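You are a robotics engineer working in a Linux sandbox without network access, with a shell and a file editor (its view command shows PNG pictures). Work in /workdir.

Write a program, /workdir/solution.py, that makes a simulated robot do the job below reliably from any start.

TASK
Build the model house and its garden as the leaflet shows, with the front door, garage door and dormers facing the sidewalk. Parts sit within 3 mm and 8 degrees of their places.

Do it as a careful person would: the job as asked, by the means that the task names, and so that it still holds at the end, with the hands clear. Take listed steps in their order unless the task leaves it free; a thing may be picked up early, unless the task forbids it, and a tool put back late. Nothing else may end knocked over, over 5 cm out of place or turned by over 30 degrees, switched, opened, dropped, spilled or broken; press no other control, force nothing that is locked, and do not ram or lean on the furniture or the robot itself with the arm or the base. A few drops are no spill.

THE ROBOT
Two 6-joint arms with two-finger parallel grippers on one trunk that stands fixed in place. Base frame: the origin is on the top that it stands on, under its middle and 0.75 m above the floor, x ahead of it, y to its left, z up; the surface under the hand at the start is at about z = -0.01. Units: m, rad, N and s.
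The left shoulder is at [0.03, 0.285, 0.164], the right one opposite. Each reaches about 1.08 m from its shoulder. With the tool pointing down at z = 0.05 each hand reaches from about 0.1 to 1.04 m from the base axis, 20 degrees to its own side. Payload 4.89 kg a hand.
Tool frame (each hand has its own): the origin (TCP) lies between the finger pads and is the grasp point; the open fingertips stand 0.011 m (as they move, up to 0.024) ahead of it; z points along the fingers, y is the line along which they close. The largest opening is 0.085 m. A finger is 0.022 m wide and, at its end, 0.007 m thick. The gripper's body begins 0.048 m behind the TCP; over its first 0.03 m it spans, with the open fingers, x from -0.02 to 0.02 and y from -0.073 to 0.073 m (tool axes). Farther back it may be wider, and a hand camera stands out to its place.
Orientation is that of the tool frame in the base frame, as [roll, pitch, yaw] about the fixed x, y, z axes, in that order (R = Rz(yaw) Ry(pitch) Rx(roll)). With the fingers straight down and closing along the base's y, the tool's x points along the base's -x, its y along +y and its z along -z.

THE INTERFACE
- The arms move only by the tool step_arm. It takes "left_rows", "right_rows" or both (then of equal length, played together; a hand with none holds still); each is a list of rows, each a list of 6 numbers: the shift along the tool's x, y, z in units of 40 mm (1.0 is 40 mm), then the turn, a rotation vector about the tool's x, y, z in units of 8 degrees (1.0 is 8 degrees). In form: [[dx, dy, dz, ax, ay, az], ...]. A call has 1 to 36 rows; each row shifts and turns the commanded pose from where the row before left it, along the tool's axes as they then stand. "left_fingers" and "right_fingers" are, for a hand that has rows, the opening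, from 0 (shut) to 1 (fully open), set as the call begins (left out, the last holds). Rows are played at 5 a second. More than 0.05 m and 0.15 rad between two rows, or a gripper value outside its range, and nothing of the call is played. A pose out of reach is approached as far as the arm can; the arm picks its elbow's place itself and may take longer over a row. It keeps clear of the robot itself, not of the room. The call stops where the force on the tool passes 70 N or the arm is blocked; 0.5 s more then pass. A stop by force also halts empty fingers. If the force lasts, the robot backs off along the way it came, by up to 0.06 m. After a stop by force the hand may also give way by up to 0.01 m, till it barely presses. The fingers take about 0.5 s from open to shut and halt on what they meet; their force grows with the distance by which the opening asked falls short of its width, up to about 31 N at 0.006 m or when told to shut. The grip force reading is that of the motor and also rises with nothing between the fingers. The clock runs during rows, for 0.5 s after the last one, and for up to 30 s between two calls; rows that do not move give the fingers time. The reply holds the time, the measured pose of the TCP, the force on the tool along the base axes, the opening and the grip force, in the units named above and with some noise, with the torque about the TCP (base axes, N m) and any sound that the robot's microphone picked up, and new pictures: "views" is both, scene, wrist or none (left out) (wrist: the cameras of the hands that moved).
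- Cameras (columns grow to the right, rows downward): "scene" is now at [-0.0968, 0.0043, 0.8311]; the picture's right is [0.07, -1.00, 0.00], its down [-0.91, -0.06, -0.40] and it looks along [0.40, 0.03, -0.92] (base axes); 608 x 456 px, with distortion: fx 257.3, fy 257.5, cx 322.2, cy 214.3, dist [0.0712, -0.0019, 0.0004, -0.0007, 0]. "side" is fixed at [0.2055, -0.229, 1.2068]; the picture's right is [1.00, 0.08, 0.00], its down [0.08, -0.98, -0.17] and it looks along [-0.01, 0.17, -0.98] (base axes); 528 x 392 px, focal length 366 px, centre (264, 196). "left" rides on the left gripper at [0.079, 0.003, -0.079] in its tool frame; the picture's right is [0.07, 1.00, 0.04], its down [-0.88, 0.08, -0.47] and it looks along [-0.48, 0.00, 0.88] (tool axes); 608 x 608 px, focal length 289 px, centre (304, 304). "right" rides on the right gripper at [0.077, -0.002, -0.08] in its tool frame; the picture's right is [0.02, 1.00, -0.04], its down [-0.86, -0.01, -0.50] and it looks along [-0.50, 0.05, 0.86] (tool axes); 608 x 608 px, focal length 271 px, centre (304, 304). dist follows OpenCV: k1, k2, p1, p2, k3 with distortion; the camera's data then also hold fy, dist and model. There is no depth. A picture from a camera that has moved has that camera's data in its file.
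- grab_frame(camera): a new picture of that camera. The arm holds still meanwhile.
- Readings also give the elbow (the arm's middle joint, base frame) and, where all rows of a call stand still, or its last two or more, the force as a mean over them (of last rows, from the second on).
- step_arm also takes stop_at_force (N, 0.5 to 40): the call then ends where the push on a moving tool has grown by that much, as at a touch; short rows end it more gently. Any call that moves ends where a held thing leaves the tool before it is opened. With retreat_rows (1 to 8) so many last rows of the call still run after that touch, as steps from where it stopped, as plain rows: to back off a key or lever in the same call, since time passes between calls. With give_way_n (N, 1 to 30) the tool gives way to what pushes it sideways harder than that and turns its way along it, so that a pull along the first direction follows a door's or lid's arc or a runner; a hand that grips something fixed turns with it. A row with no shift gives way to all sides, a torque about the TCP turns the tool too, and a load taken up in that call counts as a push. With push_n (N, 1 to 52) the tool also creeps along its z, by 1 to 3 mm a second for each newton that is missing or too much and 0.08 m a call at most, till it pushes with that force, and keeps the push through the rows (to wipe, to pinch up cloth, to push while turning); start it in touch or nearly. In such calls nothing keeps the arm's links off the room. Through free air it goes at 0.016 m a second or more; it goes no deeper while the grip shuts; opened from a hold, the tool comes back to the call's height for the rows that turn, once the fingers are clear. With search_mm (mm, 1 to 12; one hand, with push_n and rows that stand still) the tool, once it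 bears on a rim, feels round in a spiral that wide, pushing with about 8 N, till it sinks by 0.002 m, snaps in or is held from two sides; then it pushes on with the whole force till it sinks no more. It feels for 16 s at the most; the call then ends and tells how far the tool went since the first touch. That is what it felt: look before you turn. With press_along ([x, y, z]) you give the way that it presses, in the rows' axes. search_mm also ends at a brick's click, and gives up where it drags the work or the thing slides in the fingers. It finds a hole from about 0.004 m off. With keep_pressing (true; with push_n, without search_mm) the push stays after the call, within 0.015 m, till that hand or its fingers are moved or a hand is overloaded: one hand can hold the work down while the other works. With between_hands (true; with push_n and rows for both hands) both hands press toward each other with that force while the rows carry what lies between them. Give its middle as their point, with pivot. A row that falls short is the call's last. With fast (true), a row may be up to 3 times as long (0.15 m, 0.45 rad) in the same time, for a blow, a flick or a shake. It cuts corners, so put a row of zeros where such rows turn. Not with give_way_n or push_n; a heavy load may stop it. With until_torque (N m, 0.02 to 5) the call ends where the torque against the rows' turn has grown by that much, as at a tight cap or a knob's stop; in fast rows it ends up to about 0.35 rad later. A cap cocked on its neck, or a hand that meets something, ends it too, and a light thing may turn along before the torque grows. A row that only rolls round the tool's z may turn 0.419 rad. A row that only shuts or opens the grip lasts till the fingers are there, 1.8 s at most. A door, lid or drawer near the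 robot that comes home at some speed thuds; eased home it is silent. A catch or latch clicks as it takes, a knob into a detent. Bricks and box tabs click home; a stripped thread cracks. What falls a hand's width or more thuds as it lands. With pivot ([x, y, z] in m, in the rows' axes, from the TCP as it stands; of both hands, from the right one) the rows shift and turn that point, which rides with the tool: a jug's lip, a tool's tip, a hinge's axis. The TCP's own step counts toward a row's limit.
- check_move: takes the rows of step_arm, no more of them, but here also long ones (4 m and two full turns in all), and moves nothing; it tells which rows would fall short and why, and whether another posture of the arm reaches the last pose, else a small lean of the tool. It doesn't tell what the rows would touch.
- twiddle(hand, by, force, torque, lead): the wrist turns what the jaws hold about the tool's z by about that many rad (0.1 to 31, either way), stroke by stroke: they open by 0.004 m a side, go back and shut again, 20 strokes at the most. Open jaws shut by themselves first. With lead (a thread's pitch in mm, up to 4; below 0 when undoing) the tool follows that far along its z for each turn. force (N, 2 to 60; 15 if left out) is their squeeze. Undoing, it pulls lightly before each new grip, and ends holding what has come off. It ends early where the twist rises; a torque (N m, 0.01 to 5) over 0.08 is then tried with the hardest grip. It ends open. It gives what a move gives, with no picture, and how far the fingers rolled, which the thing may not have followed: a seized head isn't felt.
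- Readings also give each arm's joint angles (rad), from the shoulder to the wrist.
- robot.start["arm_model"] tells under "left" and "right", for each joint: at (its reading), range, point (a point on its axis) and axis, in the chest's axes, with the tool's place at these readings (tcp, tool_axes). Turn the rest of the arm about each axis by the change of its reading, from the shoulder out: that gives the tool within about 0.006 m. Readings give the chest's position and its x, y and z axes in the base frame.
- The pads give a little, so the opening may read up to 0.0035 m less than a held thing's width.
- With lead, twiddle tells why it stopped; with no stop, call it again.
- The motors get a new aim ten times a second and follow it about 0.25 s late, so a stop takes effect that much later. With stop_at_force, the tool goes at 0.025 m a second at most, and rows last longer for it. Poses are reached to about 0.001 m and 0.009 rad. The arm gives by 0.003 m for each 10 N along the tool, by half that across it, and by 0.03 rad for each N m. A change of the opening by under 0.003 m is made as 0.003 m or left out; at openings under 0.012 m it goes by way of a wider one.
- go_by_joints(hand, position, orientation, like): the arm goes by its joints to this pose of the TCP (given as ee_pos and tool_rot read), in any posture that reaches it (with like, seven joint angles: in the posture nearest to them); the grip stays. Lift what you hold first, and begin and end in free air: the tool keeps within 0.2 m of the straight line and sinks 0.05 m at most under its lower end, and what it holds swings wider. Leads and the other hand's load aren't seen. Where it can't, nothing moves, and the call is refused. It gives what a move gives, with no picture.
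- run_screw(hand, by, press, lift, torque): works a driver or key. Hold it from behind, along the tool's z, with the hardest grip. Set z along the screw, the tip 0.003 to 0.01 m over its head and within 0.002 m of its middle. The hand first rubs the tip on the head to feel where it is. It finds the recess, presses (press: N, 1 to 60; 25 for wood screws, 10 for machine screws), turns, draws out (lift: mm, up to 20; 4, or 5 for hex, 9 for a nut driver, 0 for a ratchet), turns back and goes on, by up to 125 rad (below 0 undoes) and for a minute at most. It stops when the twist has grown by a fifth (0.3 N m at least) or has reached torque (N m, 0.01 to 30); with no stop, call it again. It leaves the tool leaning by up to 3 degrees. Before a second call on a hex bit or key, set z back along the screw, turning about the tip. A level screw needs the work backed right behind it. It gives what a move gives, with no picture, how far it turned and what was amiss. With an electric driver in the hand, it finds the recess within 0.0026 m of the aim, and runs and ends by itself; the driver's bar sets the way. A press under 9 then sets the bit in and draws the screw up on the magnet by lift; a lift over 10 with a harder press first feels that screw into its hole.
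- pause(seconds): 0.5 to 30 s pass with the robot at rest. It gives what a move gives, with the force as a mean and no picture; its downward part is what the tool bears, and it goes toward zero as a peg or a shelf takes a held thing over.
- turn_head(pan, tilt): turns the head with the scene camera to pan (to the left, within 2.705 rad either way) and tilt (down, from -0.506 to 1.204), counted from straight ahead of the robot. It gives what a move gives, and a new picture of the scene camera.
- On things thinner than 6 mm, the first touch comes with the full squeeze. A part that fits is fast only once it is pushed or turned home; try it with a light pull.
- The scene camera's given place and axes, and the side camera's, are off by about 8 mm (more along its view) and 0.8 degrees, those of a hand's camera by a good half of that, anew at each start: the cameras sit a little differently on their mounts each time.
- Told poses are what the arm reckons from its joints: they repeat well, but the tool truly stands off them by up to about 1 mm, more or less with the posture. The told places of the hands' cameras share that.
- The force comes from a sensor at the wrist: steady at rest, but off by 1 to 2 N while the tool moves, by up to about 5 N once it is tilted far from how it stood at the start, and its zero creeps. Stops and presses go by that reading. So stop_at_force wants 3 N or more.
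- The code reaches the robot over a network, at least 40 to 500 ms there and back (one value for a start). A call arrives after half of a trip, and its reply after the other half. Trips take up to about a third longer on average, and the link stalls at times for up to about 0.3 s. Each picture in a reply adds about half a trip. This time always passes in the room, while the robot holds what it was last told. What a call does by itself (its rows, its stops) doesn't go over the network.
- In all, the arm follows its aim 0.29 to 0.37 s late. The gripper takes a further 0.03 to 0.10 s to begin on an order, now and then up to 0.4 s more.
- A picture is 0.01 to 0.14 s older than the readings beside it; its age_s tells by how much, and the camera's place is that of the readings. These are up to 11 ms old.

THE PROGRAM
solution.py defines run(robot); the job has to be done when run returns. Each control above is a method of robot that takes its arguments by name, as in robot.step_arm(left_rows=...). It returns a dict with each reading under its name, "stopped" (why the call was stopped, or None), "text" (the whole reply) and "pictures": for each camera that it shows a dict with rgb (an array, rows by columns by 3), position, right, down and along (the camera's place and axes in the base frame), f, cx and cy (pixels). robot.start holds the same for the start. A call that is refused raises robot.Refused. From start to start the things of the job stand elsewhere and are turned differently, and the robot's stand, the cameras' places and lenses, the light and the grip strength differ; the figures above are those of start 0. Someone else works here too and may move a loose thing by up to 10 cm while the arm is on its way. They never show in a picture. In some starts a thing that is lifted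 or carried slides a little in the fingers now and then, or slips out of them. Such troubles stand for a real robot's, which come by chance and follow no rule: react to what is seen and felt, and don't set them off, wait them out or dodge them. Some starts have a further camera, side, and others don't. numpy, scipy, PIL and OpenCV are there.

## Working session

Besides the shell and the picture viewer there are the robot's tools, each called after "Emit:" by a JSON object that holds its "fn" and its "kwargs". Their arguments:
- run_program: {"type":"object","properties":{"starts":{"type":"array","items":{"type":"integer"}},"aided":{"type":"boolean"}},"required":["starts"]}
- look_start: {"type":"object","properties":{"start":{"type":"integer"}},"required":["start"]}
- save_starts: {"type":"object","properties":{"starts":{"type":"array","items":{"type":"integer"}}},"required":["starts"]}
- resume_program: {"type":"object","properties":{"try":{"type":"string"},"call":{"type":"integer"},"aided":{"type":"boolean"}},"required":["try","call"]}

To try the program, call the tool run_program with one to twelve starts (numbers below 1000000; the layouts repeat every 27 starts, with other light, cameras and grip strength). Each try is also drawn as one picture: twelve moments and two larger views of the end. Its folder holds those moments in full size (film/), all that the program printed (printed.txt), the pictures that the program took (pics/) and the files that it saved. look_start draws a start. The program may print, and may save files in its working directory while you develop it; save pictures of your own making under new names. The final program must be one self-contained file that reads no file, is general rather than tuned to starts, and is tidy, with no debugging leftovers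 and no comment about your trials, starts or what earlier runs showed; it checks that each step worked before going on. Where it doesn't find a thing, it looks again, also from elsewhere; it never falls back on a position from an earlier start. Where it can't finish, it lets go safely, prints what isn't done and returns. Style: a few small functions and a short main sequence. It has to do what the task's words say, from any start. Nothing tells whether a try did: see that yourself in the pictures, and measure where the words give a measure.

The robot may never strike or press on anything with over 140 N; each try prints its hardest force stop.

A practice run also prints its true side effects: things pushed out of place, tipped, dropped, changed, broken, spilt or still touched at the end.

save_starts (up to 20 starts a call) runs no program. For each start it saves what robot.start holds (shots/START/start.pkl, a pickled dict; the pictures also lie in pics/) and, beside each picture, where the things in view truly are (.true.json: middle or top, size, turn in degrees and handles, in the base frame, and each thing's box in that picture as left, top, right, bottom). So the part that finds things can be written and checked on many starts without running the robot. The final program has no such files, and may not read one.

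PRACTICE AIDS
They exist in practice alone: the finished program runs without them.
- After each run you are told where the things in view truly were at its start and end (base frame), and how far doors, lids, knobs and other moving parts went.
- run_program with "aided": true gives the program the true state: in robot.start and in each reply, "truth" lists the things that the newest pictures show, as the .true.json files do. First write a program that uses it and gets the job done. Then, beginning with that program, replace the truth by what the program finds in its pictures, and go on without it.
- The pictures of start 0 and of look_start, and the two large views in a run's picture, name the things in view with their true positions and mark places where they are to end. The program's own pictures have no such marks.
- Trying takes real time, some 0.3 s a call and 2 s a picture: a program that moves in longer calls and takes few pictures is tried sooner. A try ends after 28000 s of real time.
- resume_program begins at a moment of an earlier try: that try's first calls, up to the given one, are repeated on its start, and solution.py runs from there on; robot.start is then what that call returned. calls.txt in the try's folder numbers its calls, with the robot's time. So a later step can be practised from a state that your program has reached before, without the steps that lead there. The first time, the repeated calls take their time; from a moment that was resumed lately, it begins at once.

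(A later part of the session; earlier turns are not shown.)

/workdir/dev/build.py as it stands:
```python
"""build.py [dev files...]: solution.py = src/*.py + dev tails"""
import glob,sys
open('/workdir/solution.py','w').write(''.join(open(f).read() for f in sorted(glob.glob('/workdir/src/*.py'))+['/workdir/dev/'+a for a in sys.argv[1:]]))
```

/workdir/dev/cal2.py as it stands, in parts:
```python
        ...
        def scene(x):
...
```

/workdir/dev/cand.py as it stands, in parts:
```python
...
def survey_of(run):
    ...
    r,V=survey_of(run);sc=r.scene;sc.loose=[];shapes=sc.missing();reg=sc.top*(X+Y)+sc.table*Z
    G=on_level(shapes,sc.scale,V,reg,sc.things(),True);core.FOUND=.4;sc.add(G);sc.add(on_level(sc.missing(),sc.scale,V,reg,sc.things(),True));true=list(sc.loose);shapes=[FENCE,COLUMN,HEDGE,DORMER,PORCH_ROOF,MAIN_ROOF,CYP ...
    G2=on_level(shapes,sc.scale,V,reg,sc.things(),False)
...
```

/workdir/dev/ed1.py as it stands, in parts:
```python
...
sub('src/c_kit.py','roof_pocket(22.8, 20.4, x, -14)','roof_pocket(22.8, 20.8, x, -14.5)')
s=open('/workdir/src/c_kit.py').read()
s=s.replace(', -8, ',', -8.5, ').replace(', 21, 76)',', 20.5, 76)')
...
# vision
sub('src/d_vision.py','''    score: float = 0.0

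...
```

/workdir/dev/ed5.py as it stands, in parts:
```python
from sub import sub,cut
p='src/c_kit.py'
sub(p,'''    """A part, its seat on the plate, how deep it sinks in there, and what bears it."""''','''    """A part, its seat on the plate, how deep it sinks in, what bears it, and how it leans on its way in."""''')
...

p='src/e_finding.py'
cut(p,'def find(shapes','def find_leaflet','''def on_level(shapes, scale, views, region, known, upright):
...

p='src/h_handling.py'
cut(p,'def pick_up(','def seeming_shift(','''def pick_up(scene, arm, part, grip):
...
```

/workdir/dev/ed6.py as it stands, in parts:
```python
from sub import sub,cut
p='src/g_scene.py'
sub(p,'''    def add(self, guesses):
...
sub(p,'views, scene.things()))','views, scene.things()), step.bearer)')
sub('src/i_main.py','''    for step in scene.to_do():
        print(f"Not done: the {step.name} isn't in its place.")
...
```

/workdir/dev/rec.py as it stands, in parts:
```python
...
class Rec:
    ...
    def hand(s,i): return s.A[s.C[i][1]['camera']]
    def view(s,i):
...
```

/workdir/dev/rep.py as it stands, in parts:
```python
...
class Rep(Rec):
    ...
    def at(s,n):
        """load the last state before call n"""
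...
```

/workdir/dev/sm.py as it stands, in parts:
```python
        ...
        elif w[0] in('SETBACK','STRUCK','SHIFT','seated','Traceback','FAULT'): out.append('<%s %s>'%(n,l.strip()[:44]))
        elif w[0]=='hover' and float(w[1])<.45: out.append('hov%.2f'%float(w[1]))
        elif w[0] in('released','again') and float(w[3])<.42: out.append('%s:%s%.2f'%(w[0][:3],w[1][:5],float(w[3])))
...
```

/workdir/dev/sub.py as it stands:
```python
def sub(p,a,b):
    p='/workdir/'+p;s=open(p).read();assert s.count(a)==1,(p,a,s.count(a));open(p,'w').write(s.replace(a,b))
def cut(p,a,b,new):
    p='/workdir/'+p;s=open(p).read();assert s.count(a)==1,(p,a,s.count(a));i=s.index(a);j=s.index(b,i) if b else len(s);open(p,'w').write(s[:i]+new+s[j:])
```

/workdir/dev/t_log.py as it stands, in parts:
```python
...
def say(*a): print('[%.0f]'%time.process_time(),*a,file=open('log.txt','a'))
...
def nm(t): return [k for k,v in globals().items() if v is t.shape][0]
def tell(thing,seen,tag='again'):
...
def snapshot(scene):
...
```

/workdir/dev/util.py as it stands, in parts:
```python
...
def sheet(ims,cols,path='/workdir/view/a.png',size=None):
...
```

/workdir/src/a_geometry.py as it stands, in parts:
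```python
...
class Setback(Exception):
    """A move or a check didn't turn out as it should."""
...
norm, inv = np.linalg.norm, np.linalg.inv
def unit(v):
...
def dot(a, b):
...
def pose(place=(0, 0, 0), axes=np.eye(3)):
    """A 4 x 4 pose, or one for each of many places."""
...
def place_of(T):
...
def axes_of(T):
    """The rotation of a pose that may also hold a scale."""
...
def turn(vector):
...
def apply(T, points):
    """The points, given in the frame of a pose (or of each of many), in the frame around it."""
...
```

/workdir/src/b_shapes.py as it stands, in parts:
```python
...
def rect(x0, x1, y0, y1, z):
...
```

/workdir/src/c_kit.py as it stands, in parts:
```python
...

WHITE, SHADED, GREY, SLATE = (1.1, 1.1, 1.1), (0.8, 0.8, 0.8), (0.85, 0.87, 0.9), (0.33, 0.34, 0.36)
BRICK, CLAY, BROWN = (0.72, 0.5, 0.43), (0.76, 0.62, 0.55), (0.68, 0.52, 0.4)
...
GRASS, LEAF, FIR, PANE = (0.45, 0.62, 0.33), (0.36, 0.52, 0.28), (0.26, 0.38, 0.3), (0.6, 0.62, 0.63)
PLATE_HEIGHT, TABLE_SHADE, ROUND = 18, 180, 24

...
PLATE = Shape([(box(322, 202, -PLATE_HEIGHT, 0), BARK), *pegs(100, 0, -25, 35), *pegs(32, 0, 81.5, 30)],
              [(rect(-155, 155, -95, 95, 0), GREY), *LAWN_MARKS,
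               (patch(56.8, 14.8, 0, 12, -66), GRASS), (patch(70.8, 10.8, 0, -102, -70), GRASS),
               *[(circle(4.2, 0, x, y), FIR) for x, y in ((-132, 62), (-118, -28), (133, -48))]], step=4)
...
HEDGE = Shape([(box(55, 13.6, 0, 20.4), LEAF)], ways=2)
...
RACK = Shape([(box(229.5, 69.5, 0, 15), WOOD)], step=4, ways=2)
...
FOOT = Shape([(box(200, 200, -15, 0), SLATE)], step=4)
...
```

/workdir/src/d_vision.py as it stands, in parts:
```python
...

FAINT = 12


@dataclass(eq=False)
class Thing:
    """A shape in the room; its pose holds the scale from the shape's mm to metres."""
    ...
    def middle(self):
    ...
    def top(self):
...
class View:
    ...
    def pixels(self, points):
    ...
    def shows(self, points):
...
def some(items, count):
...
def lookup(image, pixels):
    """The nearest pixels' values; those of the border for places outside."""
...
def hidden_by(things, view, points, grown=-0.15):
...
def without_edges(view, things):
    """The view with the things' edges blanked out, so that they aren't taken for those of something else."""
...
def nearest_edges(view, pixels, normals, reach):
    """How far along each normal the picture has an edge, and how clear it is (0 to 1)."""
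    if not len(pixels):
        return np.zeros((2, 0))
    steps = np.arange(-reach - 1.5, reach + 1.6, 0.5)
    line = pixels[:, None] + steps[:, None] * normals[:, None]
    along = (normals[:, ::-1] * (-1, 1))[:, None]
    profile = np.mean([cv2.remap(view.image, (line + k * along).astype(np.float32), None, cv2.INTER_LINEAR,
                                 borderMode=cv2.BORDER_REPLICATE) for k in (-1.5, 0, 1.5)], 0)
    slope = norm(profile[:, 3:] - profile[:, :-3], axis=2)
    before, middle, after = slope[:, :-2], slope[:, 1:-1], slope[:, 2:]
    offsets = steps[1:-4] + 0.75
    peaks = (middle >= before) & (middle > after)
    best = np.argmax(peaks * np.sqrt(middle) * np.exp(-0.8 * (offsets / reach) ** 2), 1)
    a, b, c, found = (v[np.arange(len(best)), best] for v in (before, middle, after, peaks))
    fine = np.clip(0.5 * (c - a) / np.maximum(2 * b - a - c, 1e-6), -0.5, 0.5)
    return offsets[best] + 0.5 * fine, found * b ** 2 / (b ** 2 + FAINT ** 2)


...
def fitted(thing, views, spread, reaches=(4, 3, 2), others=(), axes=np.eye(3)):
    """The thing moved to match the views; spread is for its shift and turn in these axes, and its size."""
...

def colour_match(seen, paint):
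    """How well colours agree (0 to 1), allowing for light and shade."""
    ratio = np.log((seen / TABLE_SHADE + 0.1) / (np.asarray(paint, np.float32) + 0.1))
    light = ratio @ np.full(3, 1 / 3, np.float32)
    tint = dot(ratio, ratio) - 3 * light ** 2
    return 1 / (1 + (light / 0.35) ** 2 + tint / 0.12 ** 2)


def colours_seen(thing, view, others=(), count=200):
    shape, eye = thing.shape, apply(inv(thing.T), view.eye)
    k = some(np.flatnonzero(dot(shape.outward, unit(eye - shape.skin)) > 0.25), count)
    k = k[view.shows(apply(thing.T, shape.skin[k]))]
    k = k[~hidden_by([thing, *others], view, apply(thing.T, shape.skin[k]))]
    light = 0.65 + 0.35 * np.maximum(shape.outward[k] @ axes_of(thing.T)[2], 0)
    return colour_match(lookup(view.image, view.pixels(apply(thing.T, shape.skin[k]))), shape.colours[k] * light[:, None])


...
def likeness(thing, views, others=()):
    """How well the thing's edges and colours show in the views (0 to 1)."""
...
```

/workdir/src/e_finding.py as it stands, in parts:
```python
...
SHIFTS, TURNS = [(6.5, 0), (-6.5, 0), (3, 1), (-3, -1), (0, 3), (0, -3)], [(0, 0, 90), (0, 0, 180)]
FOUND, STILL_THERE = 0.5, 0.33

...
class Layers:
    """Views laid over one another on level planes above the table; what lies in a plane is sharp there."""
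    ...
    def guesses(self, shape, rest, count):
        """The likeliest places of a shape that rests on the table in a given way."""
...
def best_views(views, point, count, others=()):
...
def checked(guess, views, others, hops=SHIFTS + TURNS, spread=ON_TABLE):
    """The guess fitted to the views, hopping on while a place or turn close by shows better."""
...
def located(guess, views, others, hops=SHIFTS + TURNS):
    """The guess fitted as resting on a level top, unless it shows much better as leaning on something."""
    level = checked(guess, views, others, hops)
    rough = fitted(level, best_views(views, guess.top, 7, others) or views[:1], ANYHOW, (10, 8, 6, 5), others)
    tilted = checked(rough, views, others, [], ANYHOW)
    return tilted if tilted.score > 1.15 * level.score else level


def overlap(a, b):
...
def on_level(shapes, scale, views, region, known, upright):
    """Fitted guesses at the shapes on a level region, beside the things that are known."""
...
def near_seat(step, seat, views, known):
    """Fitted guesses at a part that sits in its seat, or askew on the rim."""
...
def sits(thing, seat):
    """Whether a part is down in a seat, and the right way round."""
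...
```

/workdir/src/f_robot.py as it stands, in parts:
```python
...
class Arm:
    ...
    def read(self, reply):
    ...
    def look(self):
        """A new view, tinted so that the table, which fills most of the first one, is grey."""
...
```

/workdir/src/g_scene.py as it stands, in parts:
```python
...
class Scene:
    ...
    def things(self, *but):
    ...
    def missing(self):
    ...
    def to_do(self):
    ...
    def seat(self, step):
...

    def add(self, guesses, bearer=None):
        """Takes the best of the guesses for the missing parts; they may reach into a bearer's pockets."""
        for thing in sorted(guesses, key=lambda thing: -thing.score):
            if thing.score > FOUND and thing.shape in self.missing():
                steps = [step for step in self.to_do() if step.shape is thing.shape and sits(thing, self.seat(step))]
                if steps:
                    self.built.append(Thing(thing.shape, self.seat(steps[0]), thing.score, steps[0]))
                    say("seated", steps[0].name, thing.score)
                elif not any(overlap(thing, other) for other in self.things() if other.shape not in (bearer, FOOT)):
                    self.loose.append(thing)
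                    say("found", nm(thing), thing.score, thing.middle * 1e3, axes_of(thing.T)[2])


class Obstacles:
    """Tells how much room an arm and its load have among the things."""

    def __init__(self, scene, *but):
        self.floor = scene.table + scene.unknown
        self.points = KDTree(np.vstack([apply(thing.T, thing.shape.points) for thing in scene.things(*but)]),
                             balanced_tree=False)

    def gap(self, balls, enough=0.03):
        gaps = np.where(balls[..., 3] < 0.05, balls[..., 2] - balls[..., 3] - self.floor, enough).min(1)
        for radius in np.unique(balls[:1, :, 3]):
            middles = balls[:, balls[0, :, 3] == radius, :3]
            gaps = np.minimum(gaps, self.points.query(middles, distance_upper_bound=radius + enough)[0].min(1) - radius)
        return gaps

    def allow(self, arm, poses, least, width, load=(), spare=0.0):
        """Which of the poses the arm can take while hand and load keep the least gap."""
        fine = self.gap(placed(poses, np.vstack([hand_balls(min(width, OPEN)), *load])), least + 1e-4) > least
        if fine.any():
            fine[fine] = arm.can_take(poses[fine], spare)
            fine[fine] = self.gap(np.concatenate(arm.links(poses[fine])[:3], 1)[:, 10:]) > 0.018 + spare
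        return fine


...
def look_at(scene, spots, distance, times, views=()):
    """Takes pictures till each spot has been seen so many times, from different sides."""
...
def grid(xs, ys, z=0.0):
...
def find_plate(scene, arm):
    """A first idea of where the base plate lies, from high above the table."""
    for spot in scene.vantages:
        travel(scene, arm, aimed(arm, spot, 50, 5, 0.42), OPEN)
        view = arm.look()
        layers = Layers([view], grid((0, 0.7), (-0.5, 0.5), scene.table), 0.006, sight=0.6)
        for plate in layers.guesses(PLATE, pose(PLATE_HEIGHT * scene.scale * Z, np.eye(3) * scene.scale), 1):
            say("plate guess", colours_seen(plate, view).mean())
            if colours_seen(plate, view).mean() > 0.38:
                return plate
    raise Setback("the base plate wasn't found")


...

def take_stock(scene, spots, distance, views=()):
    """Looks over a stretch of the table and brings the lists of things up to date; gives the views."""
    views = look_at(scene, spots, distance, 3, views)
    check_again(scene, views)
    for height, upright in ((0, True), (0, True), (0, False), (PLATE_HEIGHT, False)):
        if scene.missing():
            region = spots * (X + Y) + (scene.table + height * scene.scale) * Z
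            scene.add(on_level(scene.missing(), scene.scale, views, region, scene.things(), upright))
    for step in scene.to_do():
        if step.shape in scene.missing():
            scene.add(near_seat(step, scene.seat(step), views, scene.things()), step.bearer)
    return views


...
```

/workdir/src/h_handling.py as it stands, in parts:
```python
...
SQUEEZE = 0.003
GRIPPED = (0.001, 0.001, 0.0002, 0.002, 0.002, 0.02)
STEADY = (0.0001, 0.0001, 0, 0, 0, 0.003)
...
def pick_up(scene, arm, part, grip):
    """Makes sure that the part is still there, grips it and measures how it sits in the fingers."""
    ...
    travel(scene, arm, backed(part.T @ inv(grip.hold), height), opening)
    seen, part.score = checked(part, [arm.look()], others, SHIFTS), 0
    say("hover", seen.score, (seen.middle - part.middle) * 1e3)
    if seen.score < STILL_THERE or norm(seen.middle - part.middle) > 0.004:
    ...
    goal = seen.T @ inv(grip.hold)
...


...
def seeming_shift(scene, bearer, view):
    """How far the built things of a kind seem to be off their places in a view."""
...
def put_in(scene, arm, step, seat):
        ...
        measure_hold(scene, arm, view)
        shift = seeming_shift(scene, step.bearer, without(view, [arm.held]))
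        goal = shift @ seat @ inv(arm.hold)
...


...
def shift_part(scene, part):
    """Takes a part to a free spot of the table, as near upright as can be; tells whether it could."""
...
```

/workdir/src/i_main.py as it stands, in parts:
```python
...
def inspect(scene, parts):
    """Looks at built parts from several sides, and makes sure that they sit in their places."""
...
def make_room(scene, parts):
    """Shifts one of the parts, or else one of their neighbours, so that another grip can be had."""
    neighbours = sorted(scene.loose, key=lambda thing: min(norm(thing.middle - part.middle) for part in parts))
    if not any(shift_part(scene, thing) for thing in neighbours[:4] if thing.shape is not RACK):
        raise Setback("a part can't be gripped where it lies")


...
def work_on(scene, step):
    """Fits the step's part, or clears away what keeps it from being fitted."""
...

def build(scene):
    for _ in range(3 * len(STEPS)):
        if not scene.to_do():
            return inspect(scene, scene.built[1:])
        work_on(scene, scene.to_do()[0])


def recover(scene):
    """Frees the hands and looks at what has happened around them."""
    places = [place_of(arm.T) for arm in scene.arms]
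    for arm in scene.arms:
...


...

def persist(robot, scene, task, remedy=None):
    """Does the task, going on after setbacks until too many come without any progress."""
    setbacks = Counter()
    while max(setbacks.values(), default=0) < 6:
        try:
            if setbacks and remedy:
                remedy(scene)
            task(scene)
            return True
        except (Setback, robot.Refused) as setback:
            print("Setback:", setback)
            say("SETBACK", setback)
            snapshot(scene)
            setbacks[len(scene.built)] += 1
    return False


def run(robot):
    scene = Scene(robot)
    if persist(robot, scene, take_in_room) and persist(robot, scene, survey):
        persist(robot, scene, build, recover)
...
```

View /workdir/view/a.png

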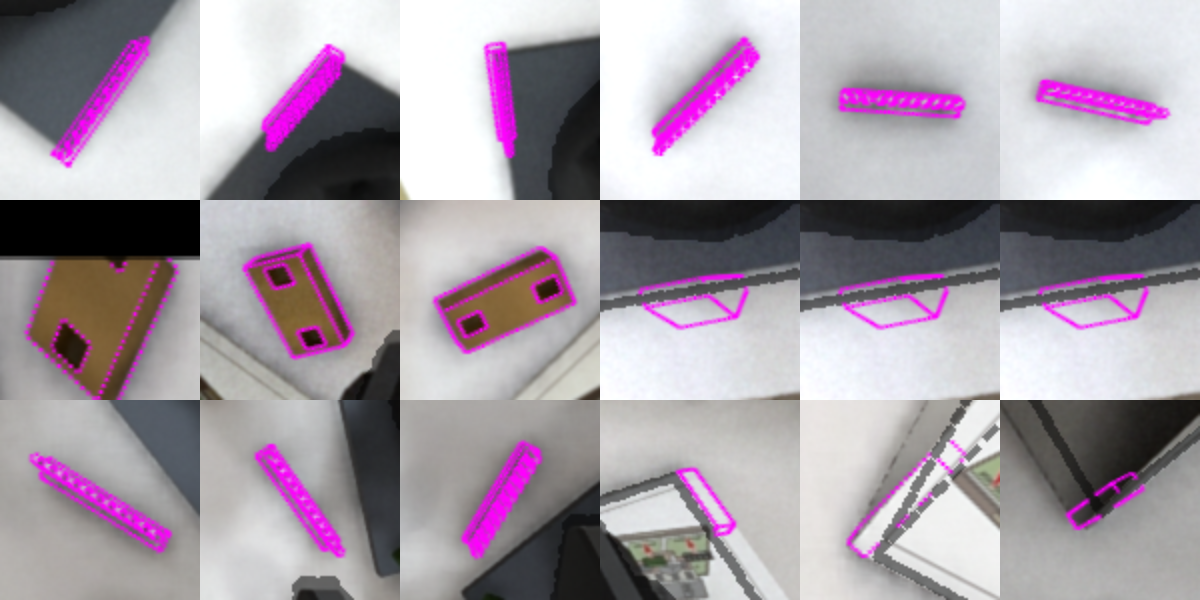

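```bash
cd /workdir/dev; cat > q9.py <<'E'
from cand import *
R={}
def tint(c):
    l=np.log(c+.1);return l-l.mean(-1,keepdims=True),l.mean(-1)
for run in ('012_start2','012_start3','012_start4','012_start6','012_start7','012_start8','011_start1','011_start16','011_start26'):
    r,V=survey_of(run);sc=r.scene
    for t in sc.built+sc.loose:
        if t.shape is HEDGE and t.middle[0]>.25 and run[-1] in '27': continue
        for v in best_views(V,t.top,5):
            shape, eye = t.shape, apply(inv(t.T), v.eye)
            k = some(np.flatnonzero(dot(shape.outward, unit(eye - shape.skin)) > 0.25), 400)
            k = k[v.shows(apply(t.T, shape.skin[k]))];k = k[~hidden_by(sc.things(), v, apply(t.T, shape.skin[k]))]
            light = 0.65 + 0.35 * np.maximum(shape.outward[k] @ axes_of(t.T)[2], 0)
            s=lookup(v.image, v.pixels(apply(t.T, shape.skin[k])))/180/light[:,None]
            for c,x in zip(shape.colours[k],s): R.setdefault((nm(t),tuple(c.tolist())),{}).setdefault(run,[]).append(x)
for (n,c),d in sorted(R.items()):
    if np.mean([len(x) for x in d.values()])<250: continue
    M=np.array([np.median(x,0) for x in d.values()]);tp,lp=tint(np.array(c));ts,ls=tint(M)
    print(n[:8],c,M.mean(0).round(2),'|t|%.2f'%norm(tp),'along',((ts-tp)@unit(tp)*100).round().astype(int),'across',(norm(np.cross(ts,unit(tp)),axis=1)*100).round().astype(int).max(),'light',((ls-lp)*100).round().astype(int)[[(ls).argmin(),ls.argmax()]])
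E
python3 q9.py
```

```text
CHIMNEY (0.76, 0.62, 0.55) [0.77 0.62 0.56] |t|0.20 along [-5  0  4  8 -4  2 -3  2 -6] across 6 light [-21  12]
CHIMNEY (0.85, 0.87, 0.9) [0.78 0.78 0.77] |t|0.04 along [-4 -3 -6 -6 -4 -5 -2 -5 -4] across 2 light [-22   0]
COLUMN (1.1, 1.1, 1.1) [1.14 1.13 1.12] |t|0.00 along [0 0 0 0 0 0 0 0 0] across 0 light [-15  16]
CYPRESS (0.26, 0.38, 0.3) [0.29 0.42 0.32] |t|0.21 along [ 6  1 -3 -2 -1  3  0  4  2] across 8 light [-9 34]
DECK (0.68, 0.52, 0.4) [0.7  0.53 0.41] |t|0.31 along [-3  7 -3 13  2 -6  1 -7 -4] across 10 light [-15  18]
DORMER (0.85, 0.87, 0.9) [0.84 0.84 0.83] |t|0.04 along [-2 -7 -4 -1 -6 -5 -2 -6 -5] across 2 light [-17   9]
FENCE (0.8, 0.8, 0.8) [0.91 0.9  0.89] |t|0.00 along [0 0 0 0 0 0 0 0] across 0 light [-7 29]
GARAGE (0.72, 0.5, 0.43) [0.71 0.47 0.4 ] |t|0.32 along [ 0 15 -4  4  8  2  2  1  2] across 13 light [-28  34]
GARAGE (1.05, 0.96, 0.77) [1.04 0.95 0.78] |t|0.20 along [ 0 -3 -5  2 -2 -4  0 -1 -4] across 4 light [-35  26]
GARAGE_R (0.85, 0.87, 0.9) [0.9  0.91 0.94] |t|0.04 along [-2 -4 -1 -4  2  0  1  0  0] across 2 light [-12  18]
GROUND_F (0.72, 0.5, 0.43) [0.7  0.49 0.44] |t|0.32 along [-2 -2 -4 -4 -2 -2  1 -9  4] across 9 light [-17  12]
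GROUND_F (1.05, 0.96, 0.77) [1.03 0.95 0.77] |t|0.20 along [ 2 -2 -2 -3  1 -1  2 -5 -2] across 3 light [-15  14]
HEDGE (0.36, 0.52, 0.28) [0.37 0.53 0.29] |t|0.35 along [-1 -1 -9 -6  1  9 -2] across 7 light [-17  15]
MAIN_ROO (0.33, 0.34, 0.36) [0.37 0.38 0.41] |t|0.05 along [ 0  1  2 -1  0  1  1  2  1] across 1 light [-4 28]
PLATE (0.45, 0.62, 0.33) [0.47 0.6  0.36] |t|0.36 along [ -2  -8  -8 -10  -5  -5  -9  -1  -9] across 3 light [-17  13]
PLATE (0.85, 0.87, 0.9) [0.75 0.75 0.74] |t|0.04 along [-7 -2 -4 -2 -5 -5 -5 -4 -4] across 2 light [-33   1]
PORCH_RO (0.85, 0.87, 0.9) [0.86 0.87 0.9 ] |t|0.04 along [-3  0 -1 -2 -2  0  3  1 -3] across 1 light [-9 18]
RACK (0.95, 0.77, 0.55) [0.87 0.72 0.54] |t|0.34 along [ -6  -1  -1   1  -8  -7   0 -14 -10] across 4 light [-23  22]
ROUND_TR (0.36, 0.52, 0.28) [0.35 0.51 0.27] |t|0.35 along [ 4  5 -5 -2  8 -3 -4  0 -5] across 6 light [-15  15]
UPPER_FL (1.05, 0.96, 0.77) [1.03 0.95 0.77] |t|0.20 along [ 3 -3  0 -2  2  1  1 -5 -1] across 4 light [-16  18]
```

```bash
cd /workdir/dev; python3 - <<'E'
from sub import *
cut('src/c_kit.py',"WHITE, SHADED, GREY","PLATE_HEIGHT, TABLE",'''WHITE, GREY, STONE, SLATE = (1.1, 1.1, 1.1), (0.86, 0.87, 0.88), (0.75, 0.75, 0.74), (0.37, 0.38, 0.41)
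BRICK, CLAY, BROWN = (0.71, 0.48, 0.42), (0.76, 0.62, 0.55), (0.7, 0.53, 0.41)
CREAM, WOOD, BARK = (1.04, 0.95, 0.77), (0.87, 0.72, 0.54), (0.32, 0.25, 0.21)
GRASS, LEAF, FIR, PANE = (0.47, 0.6, 0.36), (0.36, 0.52, 0.28), (0.29, 0.42, 0.32), (0.6, 0.62, 0.63)
''')
sub('src/c_kit.py',"(rect(-155, 155, -95, 95, 0), GREY)","(rect(-155, 155, -95, 95, 0), STONE)")
s=open('/workdir/src/c_kit.py').read().replace('SHADED','GREY');open('/workdir/src/c_kit.py','w').write(s)
cut('src/d_vision.py',"def colour_match","def colours_seen",'''def light_and_tint(ratio):
    """The logarithm of a ratio of colours: its mean, and the square of what is left."""
    ratio = np.log(ratio, dtype=np.float32)
    light = ratio @ np.full(3, 1 / 3, np.float32)
    return light, dot(ratio, ratio) - 3 * light ** 2


def colour_match(seen, paint):
    """How well colours agree (0 to 1), allowing for light and shade, and more so for strong colours."""
    paint = np.asarray(paint, np.float32) + 0.1
    light, tint = light_and_tint((seen / TABLE_SHADE + 0.1) / paint)
    return 1 / (1 + ((light / 0.45) ** 2 + tint / (0.12 ** 2 + 0.3 * light_and_tint(paint)[1])) ** 2)


''')
sub('src/d_vision.py',"FAINT = 12\n\n\n","")
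sub('src/d_vision.py',"FAINT ** 2","9 ** 2")
sub('src/e_finding.py',"FOUND, STILL_THERE = 0.5, 0.33","SURE, FOUND, STILL_THERE = 0.6, 0.5, 0.36")
cut('src/g_scene.py',"\n    def add(self, guesses","\n\nclass Obstacles","")
sub('src/g_scene.py',"def take_stock(",'''def adopt(scene, guesses, bearer=None):
    """Takes the best guesses for the missing parts, the doubtful ones only after a closer look."""
    refuted = []
    for thing in sorted(guesses, key=lambda thing: -thing.score):
        others = [other for other in scene.things() + refuted if other.shape not in (bearer, FOOT)]
        if thing.shape not in scene.missing() or any(overlap(thing, other) for other in others):
            continue
        if STILL_THERE < thing.score < SURE and len(refuted) < 3:
            refuted.append(thing)
            thing = tell(thing, located(thing, look_at(scene, thing.top[None], 0.19, 5), scene.things()), "closer")
        if thing.score > FOUND:
            steps = [step for step in scene.to_do() if step.shape is thing.shape and sits(thing, scene.seat(step))]
            if steps:
                scene.built.append(Thing(thing.shape, scene.seat(steps[0]), thing.score, steps[0]))
                say("seated", steps[0].name, thing.score)
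            else:
                scene.loose.append(thing)
                say("found", nm(thing), thing.score, thing.middle * 1e3, axes_of(thing.T)[2])


def take_stock(''')
sub('src/g_scene.py',"scene.add(on_level(","adopt(scene, on_level(")
sub('src/g_scene.py',"scene.add(near_seat(","adopt(scene, near_seat(")
E
sed -n 1,35p ../src/g_scene.py | tail -14
```

```text
    def missing(self):
        kit = Counter([RACK, *(step.shape for step in STEPS)])
        return list((kit - Counter(thing.shape for thing in self.things())).elements())

    def to_do(self):
        return [step for step in STEPS if all(part.step is not step for part in self.built)]

    def seat(self, step):
        return self.built[0].T @ pose(step.seat)


class Obstacles:
    """Tells how much room an arm and its load have among the things."""
```

```bash
cd /workdir/dev; python3 - <<'E'
from sub import *
cut('src/g_scene.py',"def adopt(","def take_stock(",'''def adopt(scene, guesses, bearer=None):
    """Takes the best guesses for the missing parts, the doubtful ones only after a closer look."""
    refuted = []
    for thing in sorted(guesses, key=lambda thing: -thing.score):
        others = [other for other in scene.things() if other.shape not in (bearer, FOOT)]
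        others += [other for other in refuted if other.shape is thing.shape]
        if thing.score < HINT or thing.shape not in scene.missing() or any(overlap(thing, other) for other in others):
            continue
        if thing.score < SURE:
            refuted.append(thing)
            views = [without_edges(view, scene.things()) for view in look_at(scene, thing.top[None], 0.19, 5)]
            thing = tell(thing, located(thing, views, scene.things()), "closer")
        if steps := [step for step in scene.to_do() if step.shape is thing.shape and sits(thing, scene.seat(step))]:
            thing = replace(thing, T=scene.seat(steps[0]), step=steps[0])
        if thing.score > FOUND:
            (scene.built if thing.step else scene.loose).append(thing)
            say("seated" if thing.step else "found", nm(thing), thing.score, thing.middle * 1e3, axes_of(thing.T)[2])


''')
sub('src/e_finding.py',"SURE, FOUND, STILL_THERE = 0.6, 0.5, 0.36","SURE, FOUND, HINT, STILL_THERE = 0.6, 0.5, 0.4, 0.36")
sub('src/e_finding.py',"""    rough = fitted(level, best_views(views, guess.top, 7, others) or views[:1],""","""    if not level.score:
        return level
    rough = fitted(level, best_views(views, guess.top, 7, others) or views,""")
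sub('src/i_main.py',"""    neighbours = sorted(scene.loose, key=lambda thing: min(norm(thing.middle - part.middle) for part in parts))
    if not any(shift_part(scene, thing) for thing in neighbours[:4] if thing.shape is not RACK):""",
"""    apart = {thing: min(norm(thing.middle - part.middle) for part in parts) for thing in scene.loose}
    neighbours = [thing for thing in sorted(apart, key=apart.get) if apart[thing] < 0.16 and thing.shape is not RACK]
    if not any(shift_part(scene, thing) for thing in neighbours):""")
cut('src/i_main.py',"def build(scene)","def recover",'''def build(scene):
    """Goes on with the next step, or checks the whole model; tells whether there is more to do."""
    if steps := scene.to_do():
        work_on(scene, steps[0])
    else:
        inspect(scene, scene.built[1:])
    return bool(steps)


''')
cut('src/i_main.py',"def persist(","def run(",'''def persist(robot, scene, task, remedy=None):
    """Repeats the task till it has no more to do, or has been tried too often without any progress."""
    tries, upset = Counter(), False
    while max(tries.values(), default=0) < 8:
        tries[len(scene.built)] += 1
        try:
            if upset and remedy:
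                remedy(scene)
            upset = False
            if not task(scene):
                return True
        except (Setback, robot.Refused) as setback:
            print("Setback:", setback)
            say("SETBACK", setback)
            snapshot(scene)
            upset = True
    return False


''')
sub('dev/sm.py',"elif w[0]=='hover'","elif w[0]=='closer': out.append('<closer %s %.2f>'%(w[1],float(w[3])))\n        elif w[0]=='hover'")
sub('dev/cand.py',"core.FOUND=.4;sc.add(G);sc.add(on_level(","core.FOUND=core.SURE=.4;adopt(sc,G);adopt(sc,on_level(")
E
grep -n -B2 'SETBACK a part is no' ../runs/012_start6/log.txt | cut -c1-160 | head -12; cat ../runs/01[12]*/log.txt | grep ' hover' | awk '{print $3}' | sort -n | awk '$1>0' | head -20 | cut -c1-4| tr '\n' ' '
```

```text
263-[71]   #202 grab_frame {'camera': 'right'}
264-[71] hover 0.5228700995760743 [5.1248 8.9436 0.    ]
265:[71] SETBACK a part is no longer where it was
--
292-[76]   #216 grab_frame {'camera': 'right'}
293-[76] hover 0.517121891222947 [1.9682 3.5535 0.    ]
294:[76] SETBACK a part is no longer where it was
0.03 0.06 0.13 0.35 0.43 0.44 0.44 0.45 0.45 0.47 0.48 0.49 0.50 0.50 0.51 0.51 0.51 0.52 0.52 0.53 
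```

```bash
cd /workdir/dev; grep -A14 '#202 ' ../runs/012_start6/log.txt | grep -v '  #' | cut -c1-140;  grep -B22 '#216 ' ../runs/012_start6/log.txt | grep -v '  #' | grep COLUMN| cut -c1-140; cat > q10.py <<'E'
from rep import *
from util import sheet
r=Rep('012_start6',330);ims=[]
for n in (202,216):
    r.at(n);sc=r.scene;v=r.view(r.num[n]);arm=r.hand(r.num[n]);part=min(sc.loose,key=lambda t:norm(t.middle-place_of(arm.T)));o=sc.things(part)
    a=checked(part,[v],o,SHIFTS);b=checked(part,[v],o,[]);c=checked(part,[v],o,[],(.0015,.0015,0,0,0,.05))
    print([(round(t.score,2),((t.middle-part.middle)*1e3).round(1)) for t in (a,b,c)],likeness(part,[v],o))
    u,w=v.pixels(part.middle).astype(int)
    for th in ([],[part],[a],[b]): ims.append(cv2.resize(paint(v,th)[::-1,::-1][w-70:w+70,u-70:u+70],None,fx=2,fy=2))
sheet(ims,4)
E
python3 q10.py
```

```text
[71] hover 0.5228700995760743 [5.1248 8.9436 0.    ]
[71] SETBACK a part is no longer where it was
[74] STRUCK COLUMN
[75] found COLUMN 0.6768995004271045 [ 355.447  -209.4835    9.3765] [0. 0. 1.]
[(np.float64(0.63), array([2.2, 3.8, 0. ])), (np.float64(0.61), array([0.4, 0.4, 0. ])), (np.float64(0.62), array([0.3, 0.4, 0. ]))] 0.5714775479577104
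[(np.float64(0.63), array([ 0.3, -0.3,  0. ])), (np.float64(0.63), array([ 0.3, -0.3,  0. ])), (np.float64(0.67), array([ 0.2, -0.1,  0. ]))] 0.663167069005322
```

View /workdir/view/a.png

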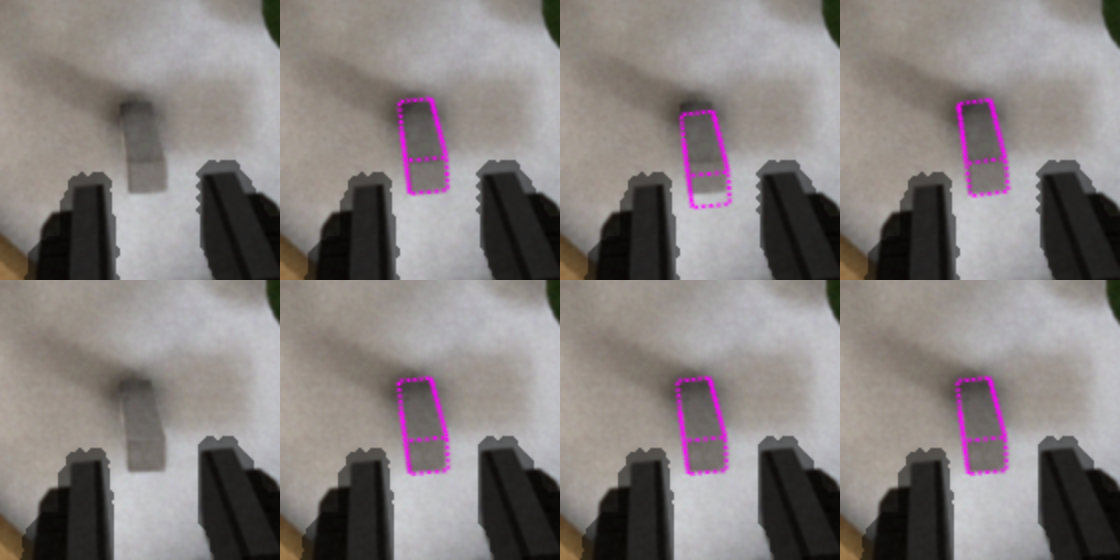

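```bash
cd /workdir/dev; python3 - <<'E'
from sub import *
sub('src/h_handling.py',"""    seen, part.score = checked(part, [arm.look()], others, SHIFTS), 0
""","""    views, part.score = [arm.look()], 0
    there, moved = checked(part, views, others, [], NEARBY), checked(part, views, others, SHIFTS)
    seen = moved if moved.score > 1.08 * there.score else there
""")
sub('src/h_handling.py',"GRIPPED = (","NEARBY = (0.002, 0.002, 0, 0, 0, 0.06)\nGRIPPED = (")
sub('src/h_handling.py',"""        shift = seeming_shift(scene, step.bearer, without""","""        if arm.held.score < 0.22:
            raise Setback(f"the {step.name} has turned in the fingers")
        shift = seeming_shift(scene, step.bearer, without""")
sub('src/g_scene.py',".mean() > 0.38:",".mean() > 0.4:")
E
cat > q11.py <<'E'
from rep import *
for run in ('012_start2','012_start6','012_start3','011_start16'):
    r=Rep(run,60);v=r.view(r.pics[0]);sc=r.scene
    layers = Layers([v], grid((0, 0.7), (-0.5, 0.5), sc.table), 0.006, sight=0.6)
    G=layers.guesses(PLATE, pose(PLATE_HEIGHT * sc.scale * Z, np.eye(3) * sc.scale), 3)
    print([(g.middle.round(2),colours_seen(g,v).mean().round(2)) for g in G], colours_seen(replace(G[0],T=G[0].T@pose(axes=turn(np.pi*Z))),v).mean())
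E
python3 q11.py; python3 build.py t_log.py; rm ../runs/012_start{2,7}/pics/*; df -h /workdir | tail -1
```

```text
[(array([0.32, 0.03, 0.01]), np.float32(0.57)), (array([ 0.38, -0.04,  0.01]), np.float32(0.41)), (array([ 0.32, -0.09,  0.01]), np.float32(0.48))] 0.42507964
[(array([0.32, 0.02, 0.01]), np.float32(0.68)), (array([ 0.32, -0.09,  0.01]), np.float32(0.53)), (array([0.4 , 0.06, 0.01]), np.float32(0.49))] 0.41789523
[(array([ 0.33, -0.04,  0.01]), np.float32(0.73)), (array([ 0.4 , -0.  ,  0.01]), np.float32(0.47))] 0.4333428
[(array([ 0.34, -0.06,  0.01]), np.float32(0.7)), (array([0.41, 0.01, 0.01]), np.float32(0.49))] 0.4503423
/dev/vda        252G  5.7G   76G   7% /
```

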